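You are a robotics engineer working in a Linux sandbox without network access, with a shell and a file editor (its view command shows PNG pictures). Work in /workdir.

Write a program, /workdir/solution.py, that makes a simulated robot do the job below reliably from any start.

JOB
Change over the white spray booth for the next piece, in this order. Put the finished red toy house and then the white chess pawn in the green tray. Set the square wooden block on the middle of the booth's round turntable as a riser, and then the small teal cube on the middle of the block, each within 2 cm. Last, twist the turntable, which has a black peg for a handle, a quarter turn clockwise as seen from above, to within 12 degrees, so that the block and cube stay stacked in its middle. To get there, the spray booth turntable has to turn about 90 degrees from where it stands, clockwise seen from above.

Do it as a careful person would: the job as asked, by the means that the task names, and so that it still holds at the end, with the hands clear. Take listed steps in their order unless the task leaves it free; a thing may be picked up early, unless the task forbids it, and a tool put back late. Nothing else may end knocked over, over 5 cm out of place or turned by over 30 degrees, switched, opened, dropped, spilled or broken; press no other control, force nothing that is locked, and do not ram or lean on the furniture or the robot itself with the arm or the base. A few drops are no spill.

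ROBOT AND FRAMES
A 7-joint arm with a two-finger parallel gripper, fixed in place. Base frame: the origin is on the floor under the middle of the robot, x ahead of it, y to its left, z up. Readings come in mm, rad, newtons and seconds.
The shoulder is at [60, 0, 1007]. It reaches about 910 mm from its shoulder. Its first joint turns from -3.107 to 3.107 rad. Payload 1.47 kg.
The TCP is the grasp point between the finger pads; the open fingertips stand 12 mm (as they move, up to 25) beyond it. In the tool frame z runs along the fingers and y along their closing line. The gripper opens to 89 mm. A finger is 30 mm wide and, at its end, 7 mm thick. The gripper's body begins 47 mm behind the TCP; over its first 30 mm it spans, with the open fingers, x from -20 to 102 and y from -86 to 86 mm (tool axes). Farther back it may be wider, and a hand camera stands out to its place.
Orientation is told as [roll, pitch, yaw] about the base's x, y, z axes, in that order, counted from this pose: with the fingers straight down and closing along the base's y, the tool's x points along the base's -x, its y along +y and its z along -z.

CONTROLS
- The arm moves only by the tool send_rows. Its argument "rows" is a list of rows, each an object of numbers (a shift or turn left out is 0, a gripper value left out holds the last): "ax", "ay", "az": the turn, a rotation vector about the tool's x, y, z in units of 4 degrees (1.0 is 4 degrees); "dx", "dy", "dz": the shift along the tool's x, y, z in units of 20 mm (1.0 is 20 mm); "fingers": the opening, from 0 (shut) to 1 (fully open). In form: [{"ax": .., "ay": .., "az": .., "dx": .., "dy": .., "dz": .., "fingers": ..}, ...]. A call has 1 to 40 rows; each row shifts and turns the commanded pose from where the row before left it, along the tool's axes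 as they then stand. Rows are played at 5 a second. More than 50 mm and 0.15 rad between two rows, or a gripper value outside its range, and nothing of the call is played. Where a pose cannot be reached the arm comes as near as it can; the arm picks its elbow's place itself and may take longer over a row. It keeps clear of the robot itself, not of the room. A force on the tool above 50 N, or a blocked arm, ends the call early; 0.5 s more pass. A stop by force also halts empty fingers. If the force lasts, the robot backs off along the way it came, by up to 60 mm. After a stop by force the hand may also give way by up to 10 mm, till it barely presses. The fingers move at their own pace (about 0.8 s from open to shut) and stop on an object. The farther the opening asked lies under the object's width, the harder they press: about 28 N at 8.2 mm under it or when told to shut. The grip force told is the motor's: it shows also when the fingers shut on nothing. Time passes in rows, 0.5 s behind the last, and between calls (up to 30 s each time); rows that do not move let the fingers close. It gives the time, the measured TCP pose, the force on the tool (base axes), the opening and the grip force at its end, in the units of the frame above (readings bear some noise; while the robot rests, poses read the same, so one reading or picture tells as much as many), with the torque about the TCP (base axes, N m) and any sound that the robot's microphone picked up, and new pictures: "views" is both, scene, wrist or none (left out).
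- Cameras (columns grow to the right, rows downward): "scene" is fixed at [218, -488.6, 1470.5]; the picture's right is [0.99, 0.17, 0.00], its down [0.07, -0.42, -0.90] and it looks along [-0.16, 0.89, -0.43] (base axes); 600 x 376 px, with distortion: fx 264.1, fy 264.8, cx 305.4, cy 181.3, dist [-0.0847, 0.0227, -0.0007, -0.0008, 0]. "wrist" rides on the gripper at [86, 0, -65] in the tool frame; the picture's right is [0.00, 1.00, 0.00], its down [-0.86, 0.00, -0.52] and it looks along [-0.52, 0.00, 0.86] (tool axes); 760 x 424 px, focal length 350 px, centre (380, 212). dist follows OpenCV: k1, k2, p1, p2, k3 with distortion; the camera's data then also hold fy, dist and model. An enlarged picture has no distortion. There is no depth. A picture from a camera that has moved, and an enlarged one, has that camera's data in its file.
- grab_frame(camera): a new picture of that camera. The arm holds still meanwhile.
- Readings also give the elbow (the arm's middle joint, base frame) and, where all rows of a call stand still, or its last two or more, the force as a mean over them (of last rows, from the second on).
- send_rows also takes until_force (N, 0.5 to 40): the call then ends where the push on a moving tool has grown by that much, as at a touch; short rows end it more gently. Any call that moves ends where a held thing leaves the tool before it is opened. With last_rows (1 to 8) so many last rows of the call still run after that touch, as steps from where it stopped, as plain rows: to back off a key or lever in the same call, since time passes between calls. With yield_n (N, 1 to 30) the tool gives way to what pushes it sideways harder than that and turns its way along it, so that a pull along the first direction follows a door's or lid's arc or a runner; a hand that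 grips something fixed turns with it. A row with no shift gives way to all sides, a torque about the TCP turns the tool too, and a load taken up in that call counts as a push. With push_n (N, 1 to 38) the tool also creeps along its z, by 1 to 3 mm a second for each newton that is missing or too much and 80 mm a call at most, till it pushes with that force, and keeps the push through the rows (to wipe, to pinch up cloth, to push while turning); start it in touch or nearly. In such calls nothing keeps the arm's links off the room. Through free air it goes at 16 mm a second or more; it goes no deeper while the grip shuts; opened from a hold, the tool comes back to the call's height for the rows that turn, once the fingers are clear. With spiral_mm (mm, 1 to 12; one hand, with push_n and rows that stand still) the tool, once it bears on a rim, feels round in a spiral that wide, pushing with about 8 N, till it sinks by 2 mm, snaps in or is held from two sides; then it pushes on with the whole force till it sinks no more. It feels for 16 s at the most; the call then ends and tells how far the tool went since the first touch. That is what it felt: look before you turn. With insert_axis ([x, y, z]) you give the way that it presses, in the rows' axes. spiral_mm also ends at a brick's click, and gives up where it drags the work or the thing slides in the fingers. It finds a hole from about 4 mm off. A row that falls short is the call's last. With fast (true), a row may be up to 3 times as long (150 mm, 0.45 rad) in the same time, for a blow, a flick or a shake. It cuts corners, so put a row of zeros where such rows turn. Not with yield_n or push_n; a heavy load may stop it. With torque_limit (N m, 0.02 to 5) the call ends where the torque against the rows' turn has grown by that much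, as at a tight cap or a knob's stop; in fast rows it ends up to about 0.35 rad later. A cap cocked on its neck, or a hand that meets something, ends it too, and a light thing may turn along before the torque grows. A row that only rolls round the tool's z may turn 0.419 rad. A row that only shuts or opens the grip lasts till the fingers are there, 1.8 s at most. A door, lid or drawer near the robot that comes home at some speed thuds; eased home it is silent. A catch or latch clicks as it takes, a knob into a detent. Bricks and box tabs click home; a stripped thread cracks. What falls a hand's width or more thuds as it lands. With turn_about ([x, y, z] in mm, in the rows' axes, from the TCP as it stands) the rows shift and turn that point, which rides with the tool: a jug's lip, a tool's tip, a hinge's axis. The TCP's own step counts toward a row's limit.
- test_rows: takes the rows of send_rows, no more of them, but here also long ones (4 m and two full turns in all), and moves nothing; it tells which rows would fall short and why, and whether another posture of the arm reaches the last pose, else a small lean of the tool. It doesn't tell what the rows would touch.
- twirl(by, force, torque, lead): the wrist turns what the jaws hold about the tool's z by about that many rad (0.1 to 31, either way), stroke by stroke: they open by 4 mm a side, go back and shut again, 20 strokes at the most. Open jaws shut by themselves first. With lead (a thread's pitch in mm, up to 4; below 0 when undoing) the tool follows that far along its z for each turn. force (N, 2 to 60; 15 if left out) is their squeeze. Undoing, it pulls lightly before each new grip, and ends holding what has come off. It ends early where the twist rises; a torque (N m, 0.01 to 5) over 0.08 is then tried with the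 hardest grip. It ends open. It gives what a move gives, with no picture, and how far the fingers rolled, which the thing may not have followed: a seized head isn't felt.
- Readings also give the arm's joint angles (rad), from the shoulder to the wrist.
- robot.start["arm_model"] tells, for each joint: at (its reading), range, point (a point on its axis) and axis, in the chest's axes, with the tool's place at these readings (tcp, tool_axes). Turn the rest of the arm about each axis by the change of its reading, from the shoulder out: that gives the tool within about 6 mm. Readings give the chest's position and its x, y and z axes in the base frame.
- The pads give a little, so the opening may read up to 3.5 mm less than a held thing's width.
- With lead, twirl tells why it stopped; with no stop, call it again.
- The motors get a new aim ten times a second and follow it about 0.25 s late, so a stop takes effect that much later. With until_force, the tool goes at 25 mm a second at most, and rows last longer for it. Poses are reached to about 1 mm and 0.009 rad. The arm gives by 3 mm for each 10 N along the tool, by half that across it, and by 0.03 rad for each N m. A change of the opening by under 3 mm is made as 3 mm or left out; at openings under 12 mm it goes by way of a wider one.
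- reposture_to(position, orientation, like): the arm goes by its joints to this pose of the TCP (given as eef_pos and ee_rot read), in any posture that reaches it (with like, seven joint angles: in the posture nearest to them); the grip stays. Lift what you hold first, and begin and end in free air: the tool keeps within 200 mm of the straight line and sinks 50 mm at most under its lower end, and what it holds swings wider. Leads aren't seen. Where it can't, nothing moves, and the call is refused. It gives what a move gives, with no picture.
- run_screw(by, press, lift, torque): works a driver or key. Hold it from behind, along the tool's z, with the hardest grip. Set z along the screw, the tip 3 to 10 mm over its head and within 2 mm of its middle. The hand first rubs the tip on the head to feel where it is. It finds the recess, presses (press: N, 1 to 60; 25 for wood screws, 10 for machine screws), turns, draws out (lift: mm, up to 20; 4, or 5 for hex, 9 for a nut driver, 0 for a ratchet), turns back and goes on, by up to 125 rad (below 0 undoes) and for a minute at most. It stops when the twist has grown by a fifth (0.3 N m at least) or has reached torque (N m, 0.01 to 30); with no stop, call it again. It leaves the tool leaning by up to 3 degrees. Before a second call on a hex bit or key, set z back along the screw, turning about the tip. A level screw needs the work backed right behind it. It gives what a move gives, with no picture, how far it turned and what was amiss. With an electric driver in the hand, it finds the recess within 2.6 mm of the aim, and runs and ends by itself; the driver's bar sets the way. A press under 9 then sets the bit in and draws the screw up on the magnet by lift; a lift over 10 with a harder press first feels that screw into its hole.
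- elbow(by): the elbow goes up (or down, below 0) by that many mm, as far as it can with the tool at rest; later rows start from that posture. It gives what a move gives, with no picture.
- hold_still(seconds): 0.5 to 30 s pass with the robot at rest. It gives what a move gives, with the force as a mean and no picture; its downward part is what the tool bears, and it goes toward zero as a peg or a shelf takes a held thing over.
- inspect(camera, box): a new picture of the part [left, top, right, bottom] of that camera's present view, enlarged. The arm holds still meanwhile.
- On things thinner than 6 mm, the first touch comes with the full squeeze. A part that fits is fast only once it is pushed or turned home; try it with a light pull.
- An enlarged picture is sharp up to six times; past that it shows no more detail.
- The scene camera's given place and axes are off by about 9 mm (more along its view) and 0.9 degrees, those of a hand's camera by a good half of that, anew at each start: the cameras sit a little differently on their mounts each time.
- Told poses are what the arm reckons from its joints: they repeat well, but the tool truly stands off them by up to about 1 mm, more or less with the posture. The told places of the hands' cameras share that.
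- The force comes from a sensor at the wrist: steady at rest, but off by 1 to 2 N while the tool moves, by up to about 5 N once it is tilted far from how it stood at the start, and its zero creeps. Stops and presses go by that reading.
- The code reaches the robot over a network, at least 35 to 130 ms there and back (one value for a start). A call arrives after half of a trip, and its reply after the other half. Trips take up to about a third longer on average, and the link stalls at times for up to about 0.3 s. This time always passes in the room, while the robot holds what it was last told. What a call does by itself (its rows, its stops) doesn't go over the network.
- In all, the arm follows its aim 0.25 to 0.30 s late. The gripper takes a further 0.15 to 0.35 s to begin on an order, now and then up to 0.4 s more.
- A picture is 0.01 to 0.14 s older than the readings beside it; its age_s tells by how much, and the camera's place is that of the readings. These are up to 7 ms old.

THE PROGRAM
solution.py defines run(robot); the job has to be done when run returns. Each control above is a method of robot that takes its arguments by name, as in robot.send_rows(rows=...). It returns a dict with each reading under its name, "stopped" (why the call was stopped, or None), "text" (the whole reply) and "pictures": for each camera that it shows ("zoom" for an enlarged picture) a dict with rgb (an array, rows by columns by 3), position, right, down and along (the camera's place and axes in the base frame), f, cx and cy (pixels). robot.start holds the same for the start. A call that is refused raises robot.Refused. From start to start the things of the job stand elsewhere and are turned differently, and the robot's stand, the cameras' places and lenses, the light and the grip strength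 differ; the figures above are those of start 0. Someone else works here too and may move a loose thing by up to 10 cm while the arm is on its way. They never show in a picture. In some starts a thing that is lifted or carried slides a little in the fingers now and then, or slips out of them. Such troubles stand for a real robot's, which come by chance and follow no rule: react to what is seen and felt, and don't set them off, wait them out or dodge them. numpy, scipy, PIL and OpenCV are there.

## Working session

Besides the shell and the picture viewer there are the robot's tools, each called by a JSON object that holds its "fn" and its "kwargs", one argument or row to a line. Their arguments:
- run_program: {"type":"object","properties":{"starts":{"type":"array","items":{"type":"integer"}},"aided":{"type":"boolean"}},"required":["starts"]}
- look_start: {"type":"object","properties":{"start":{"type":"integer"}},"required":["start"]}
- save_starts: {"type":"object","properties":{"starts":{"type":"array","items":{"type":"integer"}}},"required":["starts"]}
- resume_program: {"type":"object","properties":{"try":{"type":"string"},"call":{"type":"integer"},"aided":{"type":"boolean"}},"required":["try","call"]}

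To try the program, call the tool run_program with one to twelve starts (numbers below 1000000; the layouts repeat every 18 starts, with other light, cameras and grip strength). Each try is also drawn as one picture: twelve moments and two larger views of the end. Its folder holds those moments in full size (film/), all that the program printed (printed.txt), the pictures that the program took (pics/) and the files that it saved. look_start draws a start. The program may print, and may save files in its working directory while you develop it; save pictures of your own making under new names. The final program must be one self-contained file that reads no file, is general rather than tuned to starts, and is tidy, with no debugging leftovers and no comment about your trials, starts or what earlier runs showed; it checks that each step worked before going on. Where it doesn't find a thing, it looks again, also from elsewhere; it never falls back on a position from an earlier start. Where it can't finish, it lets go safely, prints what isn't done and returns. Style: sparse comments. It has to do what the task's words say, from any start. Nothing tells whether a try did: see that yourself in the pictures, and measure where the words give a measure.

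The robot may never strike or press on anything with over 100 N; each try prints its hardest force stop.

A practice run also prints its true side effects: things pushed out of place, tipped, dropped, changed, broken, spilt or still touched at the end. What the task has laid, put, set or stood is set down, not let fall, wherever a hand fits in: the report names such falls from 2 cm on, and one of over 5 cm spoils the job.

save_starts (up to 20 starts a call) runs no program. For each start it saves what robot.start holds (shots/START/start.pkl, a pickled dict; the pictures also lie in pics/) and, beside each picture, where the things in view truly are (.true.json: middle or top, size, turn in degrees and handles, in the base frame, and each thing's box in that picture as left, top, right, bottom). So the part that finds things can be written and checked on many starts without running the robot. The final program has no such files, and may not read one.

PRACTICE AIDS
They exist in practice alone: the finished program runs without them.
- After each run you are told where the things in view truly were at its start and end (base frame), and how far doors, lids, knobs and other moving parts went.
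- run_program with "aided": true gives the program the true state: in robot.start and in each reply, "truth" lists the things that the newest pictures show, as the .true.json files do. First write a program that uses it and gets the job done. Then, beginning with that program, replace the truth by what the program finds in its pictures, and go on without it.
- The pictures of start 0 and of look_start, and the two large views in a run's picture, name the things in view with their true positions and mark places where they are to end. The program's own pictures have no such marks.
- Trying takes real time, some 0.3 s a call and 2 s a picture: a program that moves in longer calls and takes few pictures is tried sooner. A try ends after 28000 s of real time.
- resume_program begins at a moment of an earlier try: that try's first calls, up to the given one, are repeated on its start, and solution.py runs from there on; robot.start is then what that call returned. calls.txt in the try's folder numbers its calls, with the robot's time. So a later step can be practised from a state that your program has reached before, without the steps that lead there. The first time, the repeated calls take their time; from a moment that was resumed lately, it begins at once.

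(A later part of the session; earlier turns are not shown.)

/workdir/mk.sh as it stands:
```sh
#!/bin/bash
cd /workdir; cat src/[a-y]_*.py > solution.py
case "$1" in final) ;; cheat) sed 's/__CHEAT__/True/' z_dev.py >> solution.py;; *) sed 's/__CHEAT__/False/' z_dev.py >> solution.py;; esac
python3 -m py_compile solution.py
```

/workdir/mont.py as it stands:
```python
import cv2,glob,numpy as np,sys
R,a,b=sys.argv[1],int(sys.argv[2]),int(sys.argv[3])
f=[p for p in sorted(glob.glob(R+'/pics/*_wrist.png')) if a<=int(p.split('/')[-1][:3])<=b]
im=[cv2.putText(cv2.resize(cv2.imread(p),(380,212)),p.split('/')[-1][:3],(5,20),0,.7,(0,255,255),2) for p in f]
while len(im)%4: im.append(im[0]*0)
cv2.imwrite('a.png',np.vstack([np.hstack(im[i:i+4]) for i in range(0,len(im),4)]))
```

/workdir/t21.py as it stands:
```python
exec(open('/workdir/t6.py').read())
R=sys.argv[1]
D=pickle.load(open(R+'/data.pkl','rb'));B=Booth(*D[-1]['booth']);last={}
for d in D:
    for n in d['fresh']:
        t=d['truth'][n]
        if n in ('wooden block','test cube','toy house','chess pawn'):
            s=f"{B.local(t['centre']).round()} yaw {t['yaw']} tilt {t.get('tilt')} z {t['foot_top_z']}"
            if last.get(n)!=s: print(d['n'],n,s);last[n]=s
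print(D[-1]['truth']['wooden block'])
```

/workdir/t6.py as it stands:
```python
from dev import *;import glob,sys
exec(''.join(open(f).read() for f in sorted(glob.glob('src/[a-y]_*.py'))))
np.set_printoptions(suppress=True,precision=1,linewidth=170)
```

```bash
cd /workdir && sed -n '/PICK block/,/PICK cube/p' runs/048_start313/log.txt | cut -c1-260; grep SURVEY runs/048*/log.txt; python3 t21.py runs/048_start313 | grep block
```

```text
PICK block
  grip [-229.  233.  929.] h84 t40 w60 o86 cost 0.11 0.1s
  go [-229.  233.  991.] h84 t40
   #55 reposture_to n=0 {} t=107.3 z=991.2 w=88.8 F=[0.0, -0.6, -0.8] q=[1.3, 0.08, 0.06, 2.06, 0.85, 0.72, -1.48] 
  pic11 2.0s | block 0.98 [-227  240  900] e[ 1.  -0.8] 1 | pawn 1.00 [-234  398  903] e[-1.9 -0.5] | tray 0.94/0.8 [-197  392  900] e[-1.7  0.4] 1 | house 0.98 [-179  385  903] e[-0.8  0.4] 1
   #58 send_rows n=14 {'until_force': 7} t=113.8 z=929.6 w=88.8 F=[0.2, -0.7, -0.8] q=[1.28, 0.17, 0.09, 2.11, 0.99, 0.61, -1.64] 
   #59 send_rows n=1 {} t=115.7 z=929.3 w=60.0 F=[0.4, -0.9, -0.7] q=[1.28, 0.18, 0.09, 2.11, 1.0, 0.61, -1.65] 
PLACE block
  go [ -5.  -4. 991.] h42 t45
   #60 send_rows n=26 {} t=118.1 z=966.8 w=49.2 F=[0.1, -0.9, -0.8] q=[1.23, 0.14, 0.06, 2.05, 0.9, 0.65, -1.51] stopped in row 6: the held thing left the tool; the commande
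   #61 send_rows n=4 {} t=119.5 z=1002.2 w=0.0 F=[0.3, -0.4, -0.7] q=[1.22, 0.1, 0.05, 2.02, 0.83, 0.71, -1.42] 
   #62 send_rows n=1 {} t=121.5 z=1001.9 w=88.8 F=[0.2, -0.4, -0.8] q=[1.22, 0.1, 0.05, 2.02, 0.83, 0.71, -1.42] 
!! SETBACK go the block slipped out
FIND block
  go [-228.  114. 1016.] h66 t50
   #63 reposture_to n=0 {} t=122.7 z=1016.4 w=88.8 F=[0.4, -0.3, -0.9] q=[1.16, -0.23, 0.0, 2.39, 1.17, 0.62, -1.65] 
  pic12 3.4s | block 0.99 [-206  232  900] e[ 0.7 -3.2] -0 | cube 1.00 [-236  115  900] e[ 0.9 -1.9] -0
PICK block
  grip [-208.  226.  929.] h73 t40 w60 o86 cost 0.09 0.2s
  go [-208.  226.  991.] h73 t40
   #66 reposture_to n=0 {} t=129.3 z=991.6 w=88.8 F=[0.4, -0.3, -0.3] q=[1.22, 0.07, 0.15, 2.09, 0.84, 0.57, -1.32] 
  pic13 3.1s | block 0.99 [-206  234  900] e[ 1.  -0.7] -0 | pawn 1.00 [-234  398  903] e[-1.9 -0.5] | tray 0.94/0.8 [-197  392  900] e[-1.7  0.4] 1 | house 0.98 [-179  385  903] e[-0.8  0.4] 1
   #69 send_rows n=14 {'until_force': 7} t=136.9 z=941.1 w=88.8 F=[0.5, -0.5, -0.2] q=[1.32, 0.15, 0.07, 2.12, 0.99, 0.48, -1.48] stopped in row 14: the force on the tool changed by as much 
   #70 send_rows n=7 {} t=139.6 z=1002.7 w=88.8 F=[0.6, -0.6, -0.4] q=[1.31, 0.07, 0.06, 2.07, 0.8, 0.6, -1.27] 
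  pic14 3.4s | block 0.97/0.9 [-255  277  900] e[ 0.7 -1.7] 0 | pawn 0.94/0.9 [-232  397  903] e[-0.2 -2.1] | tray 0.94/0.8 [-197  392  900] e[-1.7  0.4] 1 | house 0.98 [-179  385  903] e[-0.8  0.4] 1
FIND block
  go [-353.  251. 1016.] h15 t50
   #73 reposture_to n=0 {} t=148.2 z=1015.5 w=88.8 F=[-0.4, 0.8, 0.0] q=[1.75, -0.25, 0.08, 2.4, -1.14, 0.61, 1.63] 
  pic15 4.4s | pawn 0.86 [-236  396  903] e[-3.6 -2.2] | tray 0.62/0.7 [-196  389  900] e[-1.  -2.5] 4 | block 0.99 [-259  279  900] e[-2.4 -0.6] 1 | house 0.73 [-183  382  903] e[-4.6 -2.1] 1 | cube 0.99 [-237  116  900] e[-0.4 -0.8] 1
!! SETBACK pick the block was missed
PICK block
  grip [-260.  273.  929.] h77 t35 w60 o86 cost 0.78 0.2s
  go [-260.  273.  991.] h77 t35
   #76 reposture_to n=0 {} t=157.8 z=990.7 w=88.8 F=[0.2, -0.5, -0.6] q=[1.56, 0.06, -0.06, 2.09, 0.66, 0.59, -1.12] 
  pic16 1.2s | block 1.00 [-256  279  900] e[ 0.3 -0.5] 0 | pawn 0.97/0.9 [-233  399  903] e[-0.5  0.1] | tray 0.79/0.6 [-196  390  900] e[-1.  -0.9] 3 | house 0.73 [-183  382  903] e[-4.6 -2.1] 1
   #79 send_rows n=14 {'until_force': 7} t=163.6 z=929.3 w=88.8 F=[0.2, -0.4, -0.1] q=[1.54, 0.16, -0.01, 2.13, 0.84, 0.47, -1.31] 
   #80 send_rows n=1 {} t=165.9 z=929.6 w=60.0 F=[0.3, -0.4, -0.3] q=[1.54, 0.16, -0.01, 2.13, 0.84, 0.47, -1.31] 
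PLACE block
  go [ -4.  -4. 991.] h42 t40
   #81 send_rows n=20 {} t=171.2 z=992.5 w=60.0 F=[-0.2, 0.4, -0.5] q=[1.25, 0.2, -0.16, 1.92, 0.73, 0.61, -1.16] 
   #82 send_rows n=10 {} t=173.8 z=990.4 w=60.0 F=[-0.4, 0.1, -0.4] q=[1.08, 0.35, -0.19, 1.75, 0.84, 0.59, -1.19] 
   #83 send_rows n=7 {'until_force': 5} t=175.8 z=975.8 w=60.0 F=[-0.2, 0.0, -0.3] q=[1.11, 0.39, -0.22, 1.7, 0.72, 0.66, -1.08] 
   #84 send_rows n=26 {'until_force': 4} t=179.8 z=959.3 w=60.0 F=[0.0, -0.2, 0.5] q=[1.1, 0.41, -0.2, 1.72, 0.75, 0.62, -1.12] stopped in row 17: the force on the tool changed by as much 
   #85 send_rows n=1 {} t=180.9 z=959.1 w=73.9 F=[-0.2, 0.3, 0.2] q=[1.1, 0.41, -0.2, 1.72, 0.74, 0.61, -1.12] 
   #86 send_rows n=8 {} t=183.1 z=1021.6 w=73.9 F=[-0.3, 0.0, -0.4] q=[1.03, 0.3, -0.13, 1.76, 0.91, 0.59, -1.25] 
   #87 send_rows n=1 {} t=184.5 z=1021.5 w=88.8 F=[-0.1, 0.0, -0.3] q=[1.03, 0.3, -0.13, 1.76, 0.91, 0.59, -1.25] 
  pic17 1.0s | block 1.00 [  1   0 930] e[-0.2 -1. ] 0
PICK cube
runs/048_start109/log.txt:SURVEY Booth(x=np.float64(610.0429154895235), y=np.float64(-394.88196941944085), angle=-0.7669112920555634) -43.94078029570864 goal -181.25578734529182 shift 0.96 [-2.1  1.3  8. ]
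runs/048_start20/log.txt:SURVEY Booth(x=np.float64(432.49876486096343), y=np.float64(570.7436781484101), angle=0.7823051843137279) 44.82278535238058 goal -179.4852294480497 shift 0.97 [  6.2  -3.9 -11.5]
runs/048_start313/log.txt:SURVEY Booth(x=np.float64(430.39000945247983), y=np.float64(569.3944726723668), angle=0.7906003713921773) 45.29806456224719 goal -179.84297932976523 shift 0.93 [ 0.2 -3.3 10.7]
1 wooden block [-228.  241.  915.] yaw 38.0 tilt 0 z [900.0, 930.0]
12 wooden block [-207.  235.  915.] yaw 28.0 tilt 0 z [900.0, 930.0]
14 wooden block [-256.  279.  915.] yaw 32.0 tilt 0 z [900.0, 930.0]
17 wooden block [  1.   1. 945.] yaw -3.0 tilt 0 z [930.0, 960.0]
22 wooden block [  1.   3. 945.] yaw -45.0 tilt 0 z [930.0, 960.0]
24 wooden block [  1.   4. 945.] yaw -91.0 tilt 0 z [930.0, 960.0]
{'name': 'wooden block', 'centre': [429.0, 573.0, 945.0], 'size': [60.0, 60.0, 30.0], 'yaw': -91.0, 'tilt': 0, 'foot_top_z': [930.0, 960.0]}
```

```bash
cd /workdir && rm -rf src_v6 && cp -r src src_v6 && ./mk.sh final && cp solution.py final_v4.py && wc -l solution.py && grep -n "DEV\|truth\|open(" solution.py; python3 -m pyflakes solution.py 2>&1 | head
```

```text
1510 solution.py
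python3.13: No module named pyflakes
```

{"fn": "run_program", "kwargs": {
  "starts": [400,401,402,403,404,405]
}}

```text
start 400: the program ran to its end; ended at 289 s after 147 calls; force stops 0; side effects: none; picture: runs/049_start400/film.png
truly, at the start (base frame, mm): toy house middle [636.0, 97.0, 952.0], turned -108.0 degrees; green tray middle [432.0, 534.0, 917.0], turned 89.0 degrees; chess pawn middle [403.0, -124.0, 925.0], turned 26.0 degrees; wooden block middle [427.0, 324.0, 915.0], turned -9.0 degrees; spray booth turntable top top [660.0, 150.0, 930.0], turned -90.0 degrees; test cube middle [421.0, 390.0, 912.0], turned 78.0 degrees; spray booth turntable middle [660.0, 149.0, 923.0], turned to 0.0 degrees (shut 0.0, open 360.0)
truly, at the end (base frame, mm): toy house middle [432.0, 513.0, 926.0], turned -82.0 degrees; green tray middle [432.0, 534.0, 917.0], turned 89.0 degrees; chess pawn middle [431.0, 574.0, 929.0], turned 96.0 degrees; wooden block middle [658.0, 150.0, 945.0], turned -135.0 degrees; spray booth turntable top top [660.0, 150.0, 930.0], turned -179.0 degrees; test cube middle [656.0, 150.0, 972.0], turned -45.0 degrees; spray booth turntable middle [659.0, 150.0, 923.0], turned to -88.6 degrees (shut 0.0, open 360.0); primed drawer middle [537.0, 299.0, 719.0], slid to 0.0 (shut 0.0, open 380.0)
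truly, parts that move: spray booth turntable turns from 0 (shut) to 360 (open) degrees: 0 at the start, -88.6 to 0.2 on the way, -88.6 at the end; primer sprayer trigger turns from 0 (shut) to 20 (open) degrees: -0 at the start, -0 to -0 on the way, -0 at the end; primed drawer slides from 0 (shut) to 380 (open) mm: 0 at the start, 0 to 0 on the way, 0 at the end; moulds drawer slides from 0 (shut) to 380 (open) mm: 0 at the start, 0 to 0 on the way, 0 at the end

start 401: the program ran to its end; ended at 265 s after 141 calls; force stops 0; side effects: none; picture: runs/049_start401/film.png
truly, at the start (base frame, mm): toy house middle [285.0, 580.0, 952.0], turned -165.0 degrees; green tray middle [-20.0, 754.0, 917.0], turned -98.0 degrees; chess pawn middle [201.0, 472.0, 925.0], turned 127.0 degrees; wooden block middle [56.0, 572.0, 915.0], turned 134.0 degrees; spray booth turntable top top [361.0, 573.0, 930.0], turned -45.0 degrees; test cube middle [108.0, 450.0, 912.0], turned -42.0 degrees; spray booth turntable middle [362.0, 572.0, 923.0], turned to 0.0 degrees (shut 0.0, open 360.0); spray booth fan switch middle [391.0, 292.0, 1327.0], turned to -0.0 degrees (shut 0.0, open 50.0); primer sprayer trigger middle [473.0, 234.0, 1066.0], turned to -0.0 degrees (shut 0.0, open 20.0); primer sprayer middle [494.0, 213.0, 1006.0], turned -45.0 degrees
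truly, at the end (base frame, mm): toy house middle [-23.0, 712.0, 926.0], turned 167.0 degrees; green tray middle [-20.0, 754.0, 917.0], turned -98.0 degrees; chess pawn middle [-13.0, 792.0, 929.0], turned 151.0 degrees; wooden block middle [361.0, 569.0, 945.0], turned 2.0 degrees; spray booth turntable top top [361.0, 573.0, 930.0], turned -135.0 degrees; test cube middle [360.0, 569.0, 972.0], turned -88.0 degrees; spray booth turntable middle [360.0, 572.0, 923.0], turned to -89.7 degrees (shut 0.0, open 360.0); primed drawer middle [168.0, 591.0, 719.0], slid to 0.0 (shut 0.0, open 380.0)
truly, parts that move: spray booth turntable turns from 0 (shut) to 360 (open) degrees: 0 at the start, -89.7 to 0.5 on the way, -89.7 at the end; spray booth fan switch turns from 0 (shut) to 50 (open) degrees: -0 at the start, -0 to -0 on the way, -0 at the end; primer sprayer trigger turns from 0 (shut) to 20 (open) degrees: -0 at the start, -0 to -0 on the way, -0 at the end; primed drawer slides from 0 (shut) to 380 (open) mm: 0 at the start, 0 to 0 on the way, 0 at the end; moulds drawer slides from 0 (shut) to 380 (open) mm: 0 at the start, 0 to 0 on the way, 0 at the end

start 402: the program ran to its end; ended at 247 s after 130 calls; force stops 0; side effects: none; picture: runs/049_start402/film.png
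truly, at the start (base frame, mm): toy house middle [604.0, 164.0, 952.0], turned -112.0 degrees; green tray middle [444.0, 489.0, 917.0], turned 58.0 degrees; chess pawn middle [402.0, -191.0, 925.0], turned -16.0 degrees; wooden block middle [393.0, 233.0, 915.0], turned -88.0 degrees; spray booth turntable top top [660.0, 100.0, 930.0], turned -90.0 degrees; test cube middle [403.0, 157.0, 912.0], turned 12.0 degrees; spray booth turntable middle [660.0, 99.0, 923.0], turned to -0.0 degrees (shut 0.0, open 360.0); spray booth fan switch middle [483.0, -120.0, 1327.0], turned to -0.0 degrees (shut 0.0, open 50.0); primer sprayer trigger middle [500.0, -287.0, 1066.0], turned to -0.0 degrees (shut 0.0, open 20.0); primer sprayer middle [500.0, -317.0, 1006.0], turned -90.0 degrees
truly, at the end (base frame, mm): toy house middle [423.0, 456.0, 926.0], turned -101.0 degrees; green tray middle [444.0, 489.0, 917.0], turned 58.0 degrees; chess pawn middle [466.0, 525.0, 929.0], turned 62.0 degrees; wooden block middle [662.0, 101.0, 945.0], turned -141.0 degrees; spray booth turntable top top [660.0, 100.0, 930.0], turned 180.0 degrees; test cube middle [662.0, 100.0, 972.0], turned -141.0 degrees; spray booth turntable middle [659.0, 100.0, 923.0], turned to -90.4 degrees (shut 0.0, open 360.0); primed drawer middle [537.0, 249.0, 719.0], slid to 0.0 (shut 0.0, open 380.0)
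truly, parts that move: spray booth turntable turns from 0 (shut) to 360 (open) degrees: -0 at the start, -90.4 to 0.9 on the way, -90.4 at the end; spray booth fan switch turns from 0 (shut) to 50 (open) degrees: -0 at the start, -0 to -0 on the way, -0 at the end; primer sprayer trigger turns from 0 (shut) to 20 (open) degrees: -0 at the start, -0 to -0 on the way, -0 at the end; primed drawer slides from 0 (shut) to 380 (open) mm: 0 at the start, 0 to 0 on the way, 0 at the end; moulds drawer slides from 0 (shut) to 380 (open) mm: 0 at the start, 0 to 0 on the way, 0 at the end

start 403: the program ran to its end; ended at 323 s after 167 calls; force stops 1, the hardest at 61 N; side effects: none; picture: runs/049_start403/film.png
truly, at the start (base frame, mm): toy house middle [432.0, 498.0, 952.0], turned 125.0 degrees; green tray middle [15.0, 706.0, 917.0], turned 31.0 degrees; chess pawn middle [295.0, 346.0, 925.0], turned -34.0 degrees; wooden block middle [99.0, 577.0, 915.0], turned 38.0 degrees; spray booth turntable top top [431.0, 573.0, 930.0], turned -45.0 degrees; test cube middle [181.0, 484.0, 912.0], turned -10.0 degrees; spray booth turntable middle [432.0, 572.0, 923.0], turned to 0.0 degrees (shut 0.0, open 360.0)
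truly, at the end (base frame, mm): toy house middle [31.0, 720.0, 920.0], turned -146.0 degrees; green tray middle [15.0, 706.0, 917.0], turned 31.0 degrees; chess pawn middle [-20.0, 686.0, 929.0], turned -20.0 degrees; wooden block middle [433.0, 573.0, 945.0], turned -93.0 degrees; spray booth turntable top top [431.0, 573.0, 930.0], turned -135.0 degrees; spray booth turntable middle [431.0, 572.0, 923.0], turned to -89.9 degrees (shut 0.0, open 360.0); primed drawer middle [239.0, 591.0, 719.0], slid to 0.0 (shut 0.0, open 380.0)
truly, parts that move: spray booth turntable turns from 0 (shut) to 360 (open) degrees: 0 at the start, -89.9 to 0.7 on the way, -89.9 at the end; primer sprayer trigger turns from 0 (shut) to 20 (open) degrees: -0 at the start, -0 to -0 on the way, -0 at the end; spray booth fan switch turns from 0 (shut) to 50 (open) degrees: -0 at the start, -0 to -0 on the way, -0 at the end; primed drawer slides from 0 (shut) to 380 (open) mm: 0 at the start, 0 to 0 on the way, 0 at the end

start 404: the program ran to its end; ended at 295 s after 156 calls; force stops 0; side effects: none; picture: runs/049_start404/film.png
truly, at the start (base frame, mm): toy house middle [713.0, 123.0, 952.0], turned -166.0 degrees; green tray middle [457.0, 528.0, 917.0], turned -160.0 degrees; chess pawn middle [481.0, 259.0, 925.0], turned -50.0 degrees; wooden block middle [404.0, 297.0, 915.0], turned -61.0 degrees; spray booth turntable top top [660.0, 150.0, 930.0], turned -90.0 degrees; test cube middle [395.0, 213.0, 912.0], turned 0.0 degrees; spray booth turntable middle [660.0, 149.0, 923.0], turned to 0.0 degrees (shut 0.0, open 360.0); spray booth fan switch middle [483.0, -70.0, 1327.0], turned to -0.0 degrees (shut 0.0, open 50.0); primer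 sprayer trigger middle [500.0, -228.0, 1066.0], turned to -0.0 degrees (shut 0.0, open 20.0); primer sprayer middle [500.0, -258.0, 1006.0], turned -90.0 degrees
truly, at the end (base frame, mm): toy house middle [491.0, 543.0, 926.0], turned -155.0 degrees; green tray middle [457.0, 528.0, 917.0], turned -160.0 degrees; chess pawn middle [415.0, 520.0, 929.0], turned -32.0 degrees; wooden block middle [664.0, 151.0, 945.0], turned 133.0 degrees; spray booth turntable top top [660.0, 150.0, 930.0], turned 179.0 degrees; test cube middle [665.0, 152.0, 972.0], turned -46.0 degrees; spray booth turntable middle [659.0, 150.0, 923.0], turned to -90.9 degrees (shut 0.0, open 360.0); primed drawer middle [537.0, 299.0, 719.0], slid to 0.0 (shut 0.0, open 380.0)
truly, parts that move: spray booth turntable turns from 0 (shut) to 360 (open) degrees: 0 at the start, -91 to 0 on the way, -90.9 at the end; spray booth fan switch turns from 0 (shut) to 50 (open) degrees: -0 at the start, -0 to -0 on the way, -0 at the end; primer sprayer trigger turns from 0 (shut) to 20 (open) degrees: -0 at the start, -0 to -0 on the way, -0 at the end; primed drawer slides from 0 (shut) to 380 (open) mm: 0 at the start, 0 to 0 on the way, 0 at the end; moulds drawer slides from 0 (shut) to 380 (open) mm: 0 at the start, 0 to 0 on the way, 0 at the end

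start 405: the program ran to its end; ended at 263 s after 147 calls; force stops 0; side effects: none; picture: runs/049_start405/film.png
truly, at the start (base frame, mm): toy house middle [591.0, 320.0, 952.0], turned -76.0 degrees; green tray middle [331.0, 600.0, 917.0], turned 75.0 degrees; chess pawn middle [526.0, 92.0, 925.0], turned -166.0 degrees; wooden block middle [413.0, 327.0, 915.0], turned -123.0 degrees; spray booth turntable top top [644.0, 360.0, 930.0], turned -45.0 degrees; test cube middle [391.0, 244.0, 912.0], turned -142.0 degrees; spray booth turntable middle [644.0, 360.0, 923.0], turned to -0.0 degrees (shut 0.0, open 360.0); spray booth fan switch middle [674.0, 80.0, 1327.0], turned to -0.0 degrees (shut 0.0, open 50.0); primer sprayer trigger middle [742.0, 36.0, 1066.0], turned to -0.0 degrees (shut 0.0, open 20.0); primer sprayer middle [763.0, 15.0, 1006.0], turned -45.0 degrees
truly, at the end (base frame, mm): toy house middle [336.0, 637.0, 926.0], turned -81.0 degrees; green tray middle [331.0, 600.0, 917.0], turned 75.0 degrees; chess pawn middle [315.0, 560.0, 929.0], turned -154.0 degrees; wooden block middle [644.0, 363.0, 945.0], turned 153.0 degrees; spray booth turntable top top [644.0, 360.0, 930.0], turned -134.0 degrees; test cube middle [644.0, 363.0, 972.0], turned -117.0 degrees; spray booth turntable middle [643.0, 360.0, 923.0], turned to -89.1 degrees (shut 0.0, open 360.0); primed drawer middle [451.0, 379.0, 719.0], slid to 0.0 (shut 0.0, open 380.0)
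truly, parts that move: spray booth turntable turns from 0 (shut) to 360 (open) degrees: -0 at the start, -89.1 to 0.1 on the way, -89.1 at the end; spray booth fan switch turns from 0 (shut) to 50 (open) degrees: -0 at the start, -0 to -0 on the way, -0 at the end; primer sprayer trigger turns from 0 (shut) to 20 (open) degrees: -0 at the start, -0 to -0 on the way, -0 at the end; primed drawer slides from 0 (shut) to 380 (open) mm: 0 at the start, 0 to 0 on the way, 0 at the end; moulds drawer slides from 0 (shut) to 380 (open) mm: 0 at the start, 0 to 0 on the way, 0 at the end
```

```bash
cd /workdir && cat runs/049_start403/printed.txt; python3 mont.py runs/049_start403 0 125; cp a.png a1.png; python3 mont.py runs/049_start403 126 260; cut -c1-160 runs/049_start403/calls.txt | sed -n '15,90p' | paste - - - 
```

```text
15 27.6 s grab_frame	16 29.7 s send_rows	17 34.1 s send_rows
18 36.1 s send_rows	19 38.6 s send_rows	20 40.7 s send_rows
21 42.5 s send_rows	22 43.8 s reposture_to	23 44.8 s hold_still
24 44.9 s grab_frame	25 49.3 s reposture_to	26 50.8 s reposture_to
27 52.6 s reposture_to	28 53.8 s hold_still	29 53.8 s grab_frame
30 56.8 s send_rows	31 61.2 s send_rows	32 63.2 s send_rows
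33 66.1 s send_rows	34 68.2 s send_rows	35 73.8 s send_rows
36 76.5 s send_rows	37 77.8 s reposture_to	38 80.2 s send_rows
39 84.8 s send_rows	40 85.9 s hold_still	41 86.0 s grab_frame
42 90.1 s send_rows	43 92.1 s send_rows	44 93.4 s send_rows
45 94.6 s reposture_to	46 95.9 s send_rows	47 97.2 s reposture_to
48 98.7 s send_rows	49 100.7 s send_rows	50 101.8 s send_rows
51 102.9 s hold_still	52 103.0 s grab_frame	53 109.8 s send_rows
54 111.3 s send_rows	55 112.6 s send_rows	56 113.9 s send_rows
57 116.2 s send_rows	58 117.6 s reposture_to	59 119.5 s send_rows
60 121.6 s send_rows	61 124.6 s send_rows	62 127.9 s send_rows
63 129.2 s send_rows	64 131.2 s send_rows	65 132.7 s send_rows
66 133.8 s hold_still	67 133.9 s grab_frame	68 139.4 s reposture_to
69 140.5 s hold_still	70 140.6 s grab_frame	71 143.3 s reposture_to
72 144.8 s reposture_to	73 146.1 s reposture_to	74 147.2 s hold_still
75 147.3 s grab_frame	76 150.0 s send_rows	77 153.5 s send_rows
78 154.9 s send_rows	79 159.2 s send_rows	80 163.7 s send_rows
81 164.8 s reposture_to	82 166.6 s send_rows	83 167.7 s hold_still
84 167.8 s grab_frame	85 172.2 s send_rows	86 176.2 s send_rows
87 177.6 s send_rows	88 179.7 s send_rows	89 181.1 s send_rows
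90 182.2 s hold_still		
```

View /workdir/runs/049_start403/film.png

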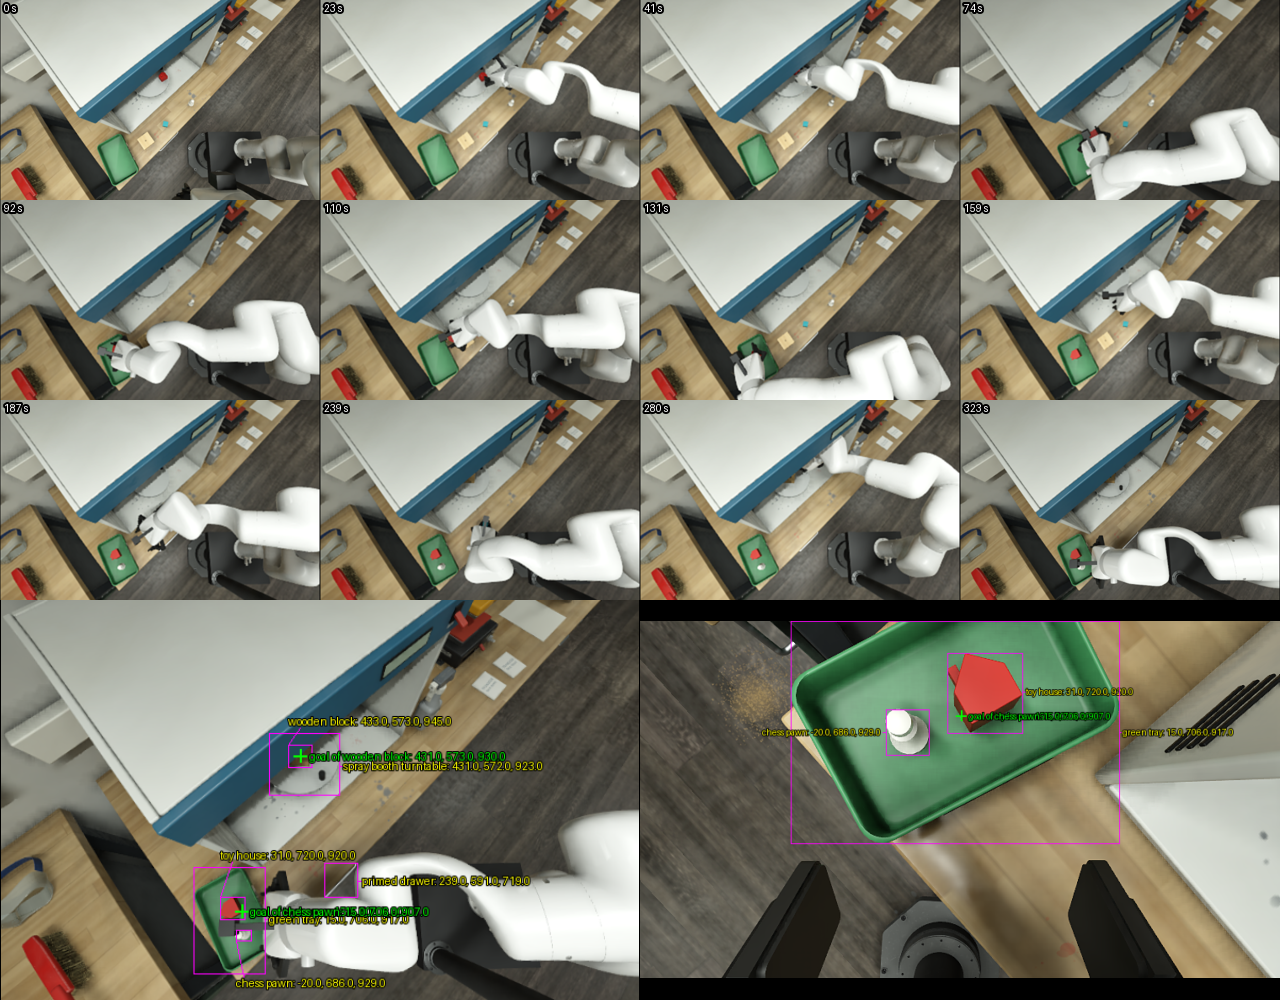

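View /workdir/a1.png

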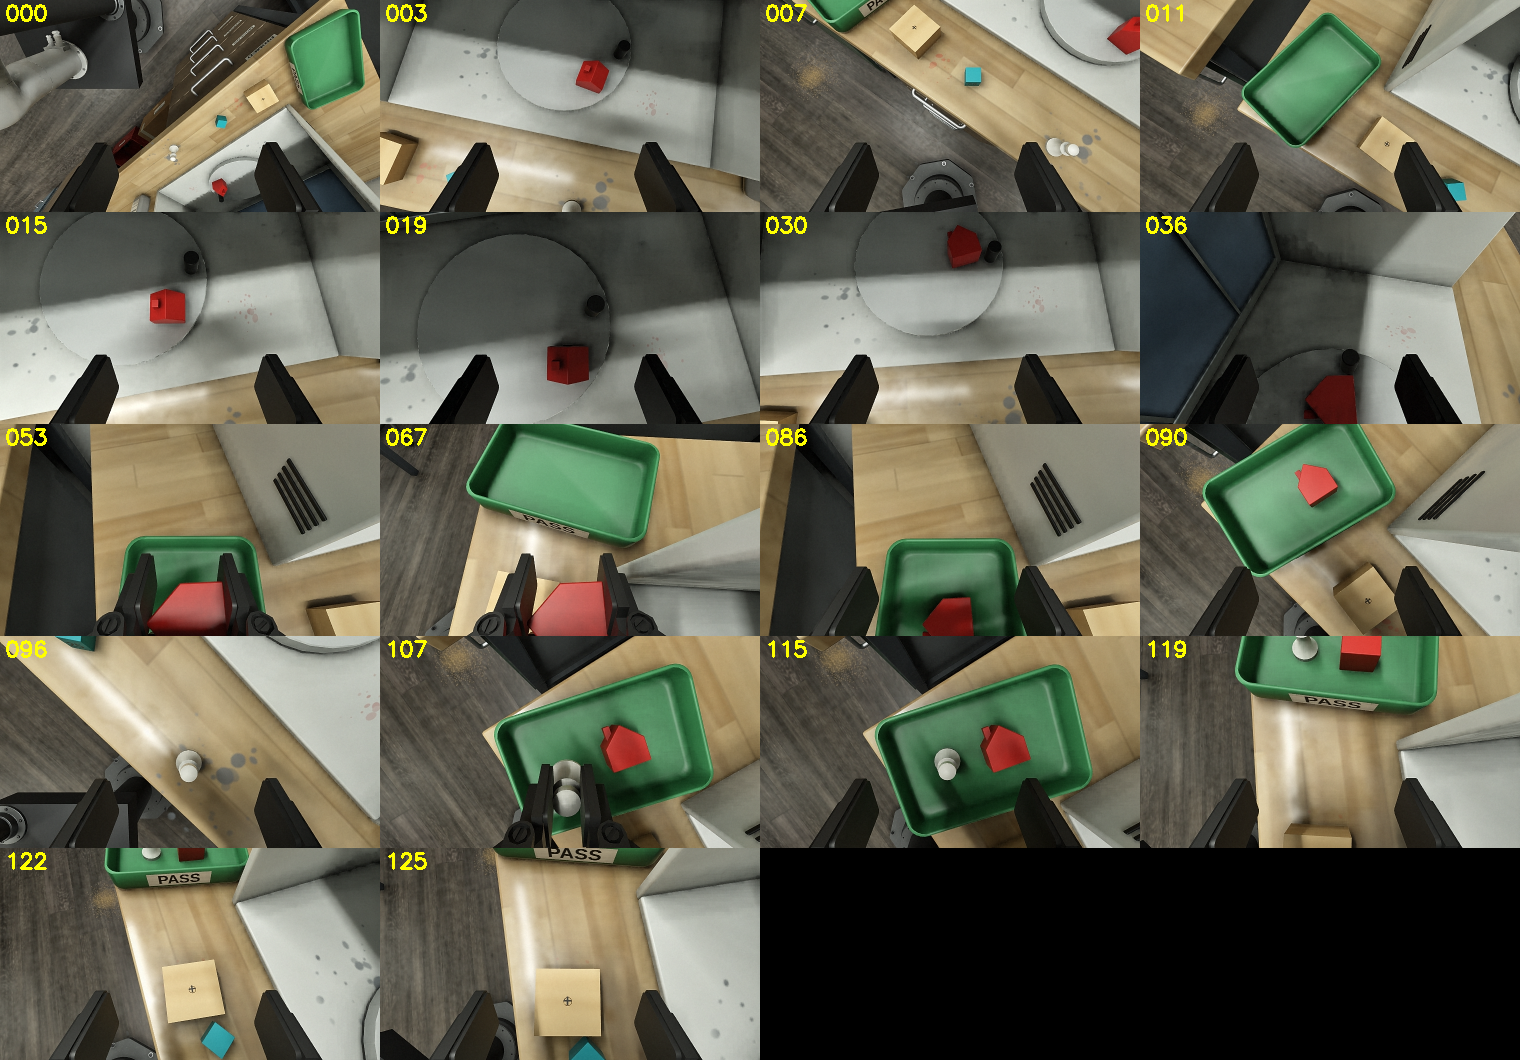

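View /workdir/a.png

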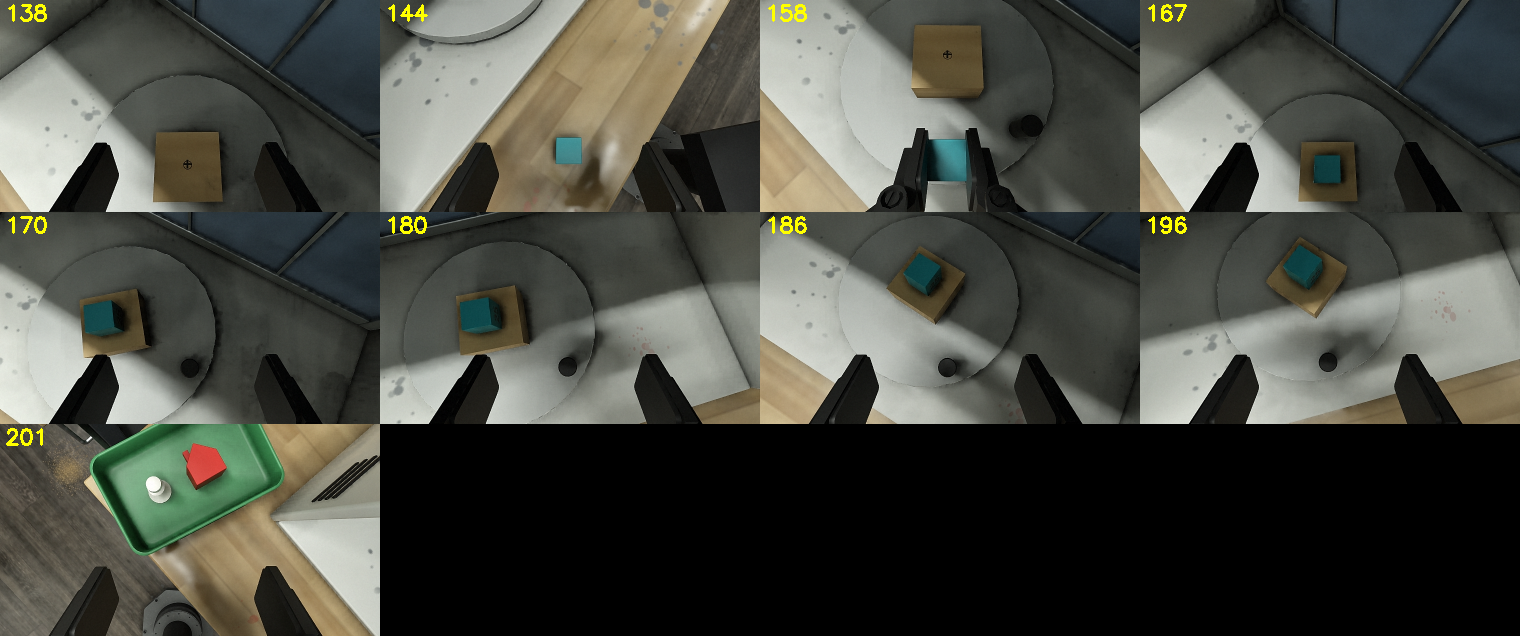

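```bash
cd /workdir && cat > solution.py <<'EOF'
def run(robot):
    s = robot.start
    print(s["text"][:900])
    print([t for t in s.get("truth") or [] if t["name"] == "toy house"])
    robot.grab_frame(camera="wrist")
    robot.grab_frame(camera="scene")
EOF
```

```text
(no output)
```

{"fn": "resume_program", "kwargs": {
  "try": "runs/049_start403",
  "call": 34,
  "aided": true
}}

```text
start 403: the program ran to its end; ended at 68 s after 2 calls; force stops 0; side effects: sample house is still touched; picture: runs/050_start403/film.png
truly, at the start (base frame, mm): toy house middle [432.0, 498.0, 952.0], turned 125.0 degrees; green tray middle [15.0, 706.0, 917.0], turned 31.0 degrees; chess pawn middle [295.0, 346.0, 925.0], turned -34.0 degrees; wooden block middle [99.0, 577.0, 915.0], turned 38.0 degrees; spray booth turntable top top [431.0, 573.0, 930.0], turned -45.0 degrees; test cube middle [181.0, 484.0, 912.0], turned -10.0 degrees; spray booth turntable middle [432.0, 572.0, 923.0], turned to 0.0 degrees (shut 0.0, open 360.0)
truly, at the end (base frame, mm): toy house middle [388.0, 561.0, 981.0], turned -178.0 degrees; green tray middle [15.0, 706.0, 917.0], turned 31.0 degrees; wooden block middle [99.0, 577.0, 915.0], turned 38.0 degrees; spray booth turntable top top [431.0, 573.0, 930.0], turned -45.0 degrees; spray booth turntable middle [432.0, 572.0, 923.0], turned to -0.0 degrees (shut 0.0, open 360.0); primed drawer middle [239.0, 591.0, 719.0], slid to 0.0 (shut 0.0, open 380.0); primer sprayer trigger middle [542.0, 235.0, 1066.0], turned to -0.0 degrees (shut 0.0, open 20.0); primer sprayer middle [563.0, 214.0, 1006.0], turned -45.0 degrees; spray booth fan switch middle [462.0, 292.0, 1327.0], turned to -0.0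 degrees (shut 0.0, open 50.0)
truly, parts that move: spray booth turntable turns from 0 (shut) to 360 (open) degrees: 0 at the start, 0 to 0 on the way, -0 at the end; primer sprayer trigger turns from 0 (shut) to 20 (open) degrees: -0 at the start, -0 to -0 on the way, -0 at the end; spray booth fan switch turns from 0 (shut) to 50 (open) degrees: -0 at the start, -0 to -0 on the way, -0 at the end; primed drawer slides from 0 (shut) to 380 (open) mm: 0 at the start, 0 to 0 on the way, 0 at the end
t: 68.2
eef_pos: [387.8, 561.1, 994.6]
ee_rot: [0.007, 1.042, -3.114]
wrist_force: [-1.3, 0.9, 0.5]
wrist_torque: [-0.07, -0.03, -0.12]
gripper_width: 43.7
gripper_force: 27.8
joint angles: [1.236, 0.429, 0.093, 1.677, -1.244, 1.115, 1.948]
elbow: [110.9, 162.1, 1251.9]
joints allow a turn about the tool's z of: [1.047, -4.887]
chest position: [-0.1, -0.1, 1007.0]
chest axes: [[1.0, 0.0, 0.0], [0.0, 1.0, 0.0], [0.0, 0.0, 1.0]]
[{'name': 'toy house', 'centre': [388.0, 561.0, 981.0], 'size': [40.0, 32.0, 44.0], 'yaw': -178.0, 'tilt': 90, 'foot_top_z': [964.0, 999.0]}]
```

{"fn": "resume_program", "kwargs": {
  "try": "runs/049_start403",
  "call": 38,
  "aided": true
}}

```text
start 403: the program ran to its end; ended at 79 s after 2 calls; force stops 1, the hardest at 62 N; side effects: sample house was dropped, not set down; toy house was let fall 6 cm into its place; picture: runs/051_start403/film.png
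truly, at the start (base frame, mm): toy house middle [432.0, 498.0, 952.0], turned 125.0 degrees; green tray middle [15.0, 706.0, 917.0], turned 31.0 degrees; chess pawn middle [295.0, 346.0, 925.0], turned -34.0 degrees; wooden block middle [99.0, 577.0, 915.0], turned 38.0 degrees; spray booth turntable top top [431.0, 573.0, 930.0], turned -45.0 degrees; test cube middle [181.0, 484.0, 912.0], turned -10.0 degrees; spray booth turntable middle [432.0, 572.0, 923.0], turned to 0.0 degrees (shut 0.0, open 360.0)
truly, at the end (base frame, mm): toy house middle [131.0, 623.0, 920.0], turned 95.0 degrees; green tray middle [15.0, 706.0, 917.0], turned 31.0 degrees; chess pawn middle [295.0, 346.0, 925.0], turned -34.0 degrees; wooden block middle [99.0, 577.0, 915.0], turned 38.0 degrees; spray booth turntable top top [431.0, 573.0, 930.0], turned -45.0 degrees; test cube middle [181.0, 484.0, 912.0], turned -10.0 degrees; spray booth turntable middle [432.0, 572.0, 923.0], turned to -0.0 degrees (shut 0.0, open 360.0)
truly, parts that move: spray booth turntable turns from 0 (shut) to 360 (open) degrees: 0 at the start, 0 to 0 on the way, -0 at the end; primed drawer slides from 0 (shut) to 380 (open) mm: 0 at the start, 0 to 0 on the way, 0 at the end; primer sprayer trigger turns from 0 (shut) to 20 (open) degrees: -0 at the start, -0 to -0 on the way, -0 at the end; spray booth fan switch turns from 0 (shut) to 50 (open) degrees: -0 at the start, -0 to -0 on the way, -0 at the end
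t: 79.2
eef_pos: [126.9, 613.3, 1001.4]
ee_rot: [-0.018, 0.623, -2.849]
wrist_force: [-1.1, 1.0, 1.0]
wrist_torque: [-0.15, -0.07, -0.12]
gripper_width: 0.0
gripper_force: 23.1
joint angles: [1.684, 0.36, -0.033, 1.604, -0.67, 1.114, 1.641]
elbow: [44.9, 151.1, 1262.9]
joints allow a turn about the tool's z of: [1.396, -4.712]
chest position: [-0.1, -0.1, 1007.0]
chest axes: [[1.0, 0.0, 0.0], [0.0, 1.0, 0.0], [0.0, 0.0, 1.0]]
stops so far: 1, the hardest at 62 N
[{'name': 'toy house', 'centre': [131.0, 623.0, 920.0], 'size': [40.0, 32.0, 44.0], 'yaw': 95.0, 'tilt': 103, 'foot_top_z': [896.0, 945.0]}]
```

{"fn": "resume_program", "kwargs": {
  "try": "runs/049_start403",
  "call": 35,
  "aided": true
}}

```text
start 403: the program ran to its end; ended at 73 s after 2 calls; force stops 0; side effects: none; picture: runs/052_start403/film.png
truly, at the start (base frame, mm): toy house middle [432.0, 498.0, 952.0], turned 125.0 degrees; green tray middle [15.0, 706.0, 917.0], turned 31.0 degrees; chess pawn middle [295.0, 346.0, 925.0], turned -34.0 degrees; wooden block middle [99.0, 577.0, 915.0], turned 38.0 degrees; spray booth turntable top top [431.0, 573.0, 930.0], turned -45.0 degrees; test cube middle [181.0, 484.0, 912.0], turned -10.0 degrees; spray booth turntable middle [432.0, 572.0, 923.0], turned to 0.0 degrees (shut 0.0, open 360.0)
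truly, at the end (base frame, mm): toy house middle [422.0, 566.0, 946.0], turned 160.0 degrees; green tray middle [15.0, 706.0, 917.0], turned 31.0 degrees; chess pawn middle [295.0, 346.0, 925.0], turned -34.0 degrees; wooden block middle [99.0, 577.0, 915.0], turned 38.0 degrees; spray booth turntable top top [431.0, 573.0, 930.0], turned -45.0 degrees; test cube middle [181.0, 484.0, 912.0], turned -10.0 degrees; spray booth turntable middle [432.0, 572.0, 923.0], turned to -0.1 degrees (shut 0.0, open 360.0); primed drawer middle [239.0, 591.0, 719.0], slid to 0.0 (shut 0.0, open 380.0)
truly, parts that move: spray booth turntable turns from 0 (shut) to 360 (open) degrees: 0 at the start, -0.1 to 0 on the way, -0.1 at the end; primed drawer slides from 0 (shut) to 380 (open) mm: 0 at the start, 0 to 0 on the way, 0 at the end; primer sprayer trigger turns from 0 (shut) to 20 (open) degrees: -0 at the start, -0 to -0 on the way, -0 at the end; spray booth fan switch turns from 0 (shut) to 50 (open) degrees: -0 at the start, -0 to -0 on the way, -0 at the end
t: 73.1
eef_pos: [113.2, 638.9, 990.6]
ee_rot: [0.04, 0.964, -2.629]
wrist_force: [4.9, -47.6, 4.1]
wrist_torque: [-0.13, -0.05, -1.4]
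gripper_width: 0.0
gripper_force: 21.6
joint angles: [1.48, 0.422, 0.325, 1.686, -1.239, 1.148, 1.892]
elbow: [57.9, 167.1, 1253.9]
joints allow a turn about the tool's z of: [1.222, -4.887]
chest position: [0.1, -1.4, 1006.8]
chest axes: [[1.0, 0.0, -0.0002], [0.0, 1.0, 0.0015], [0.0002, -0.0015, 1.0]]
[{'name': 'toy house', 'centre': [422.0, 566.0, 946.0], 'size': [40.0, 32.0, 44.0], 'yaw': 160.0, 'tilt': 90, 'foot_top_z': [930.0, 962.0]}]
```

```bash
cd /workdir && cp final_v4.py solution.py && cat f2.py
```

```text
import sys;seeds=list(map(int,sys.argv[1:]));sys.argv=sys.argv[:1]
exec(open('fake.py').read().split("if __name__")[0])
from multiprocessing import Pool
with Pool(2) as p:
    for f,l in p.imap(trial,seeds): print(l[:230])
```

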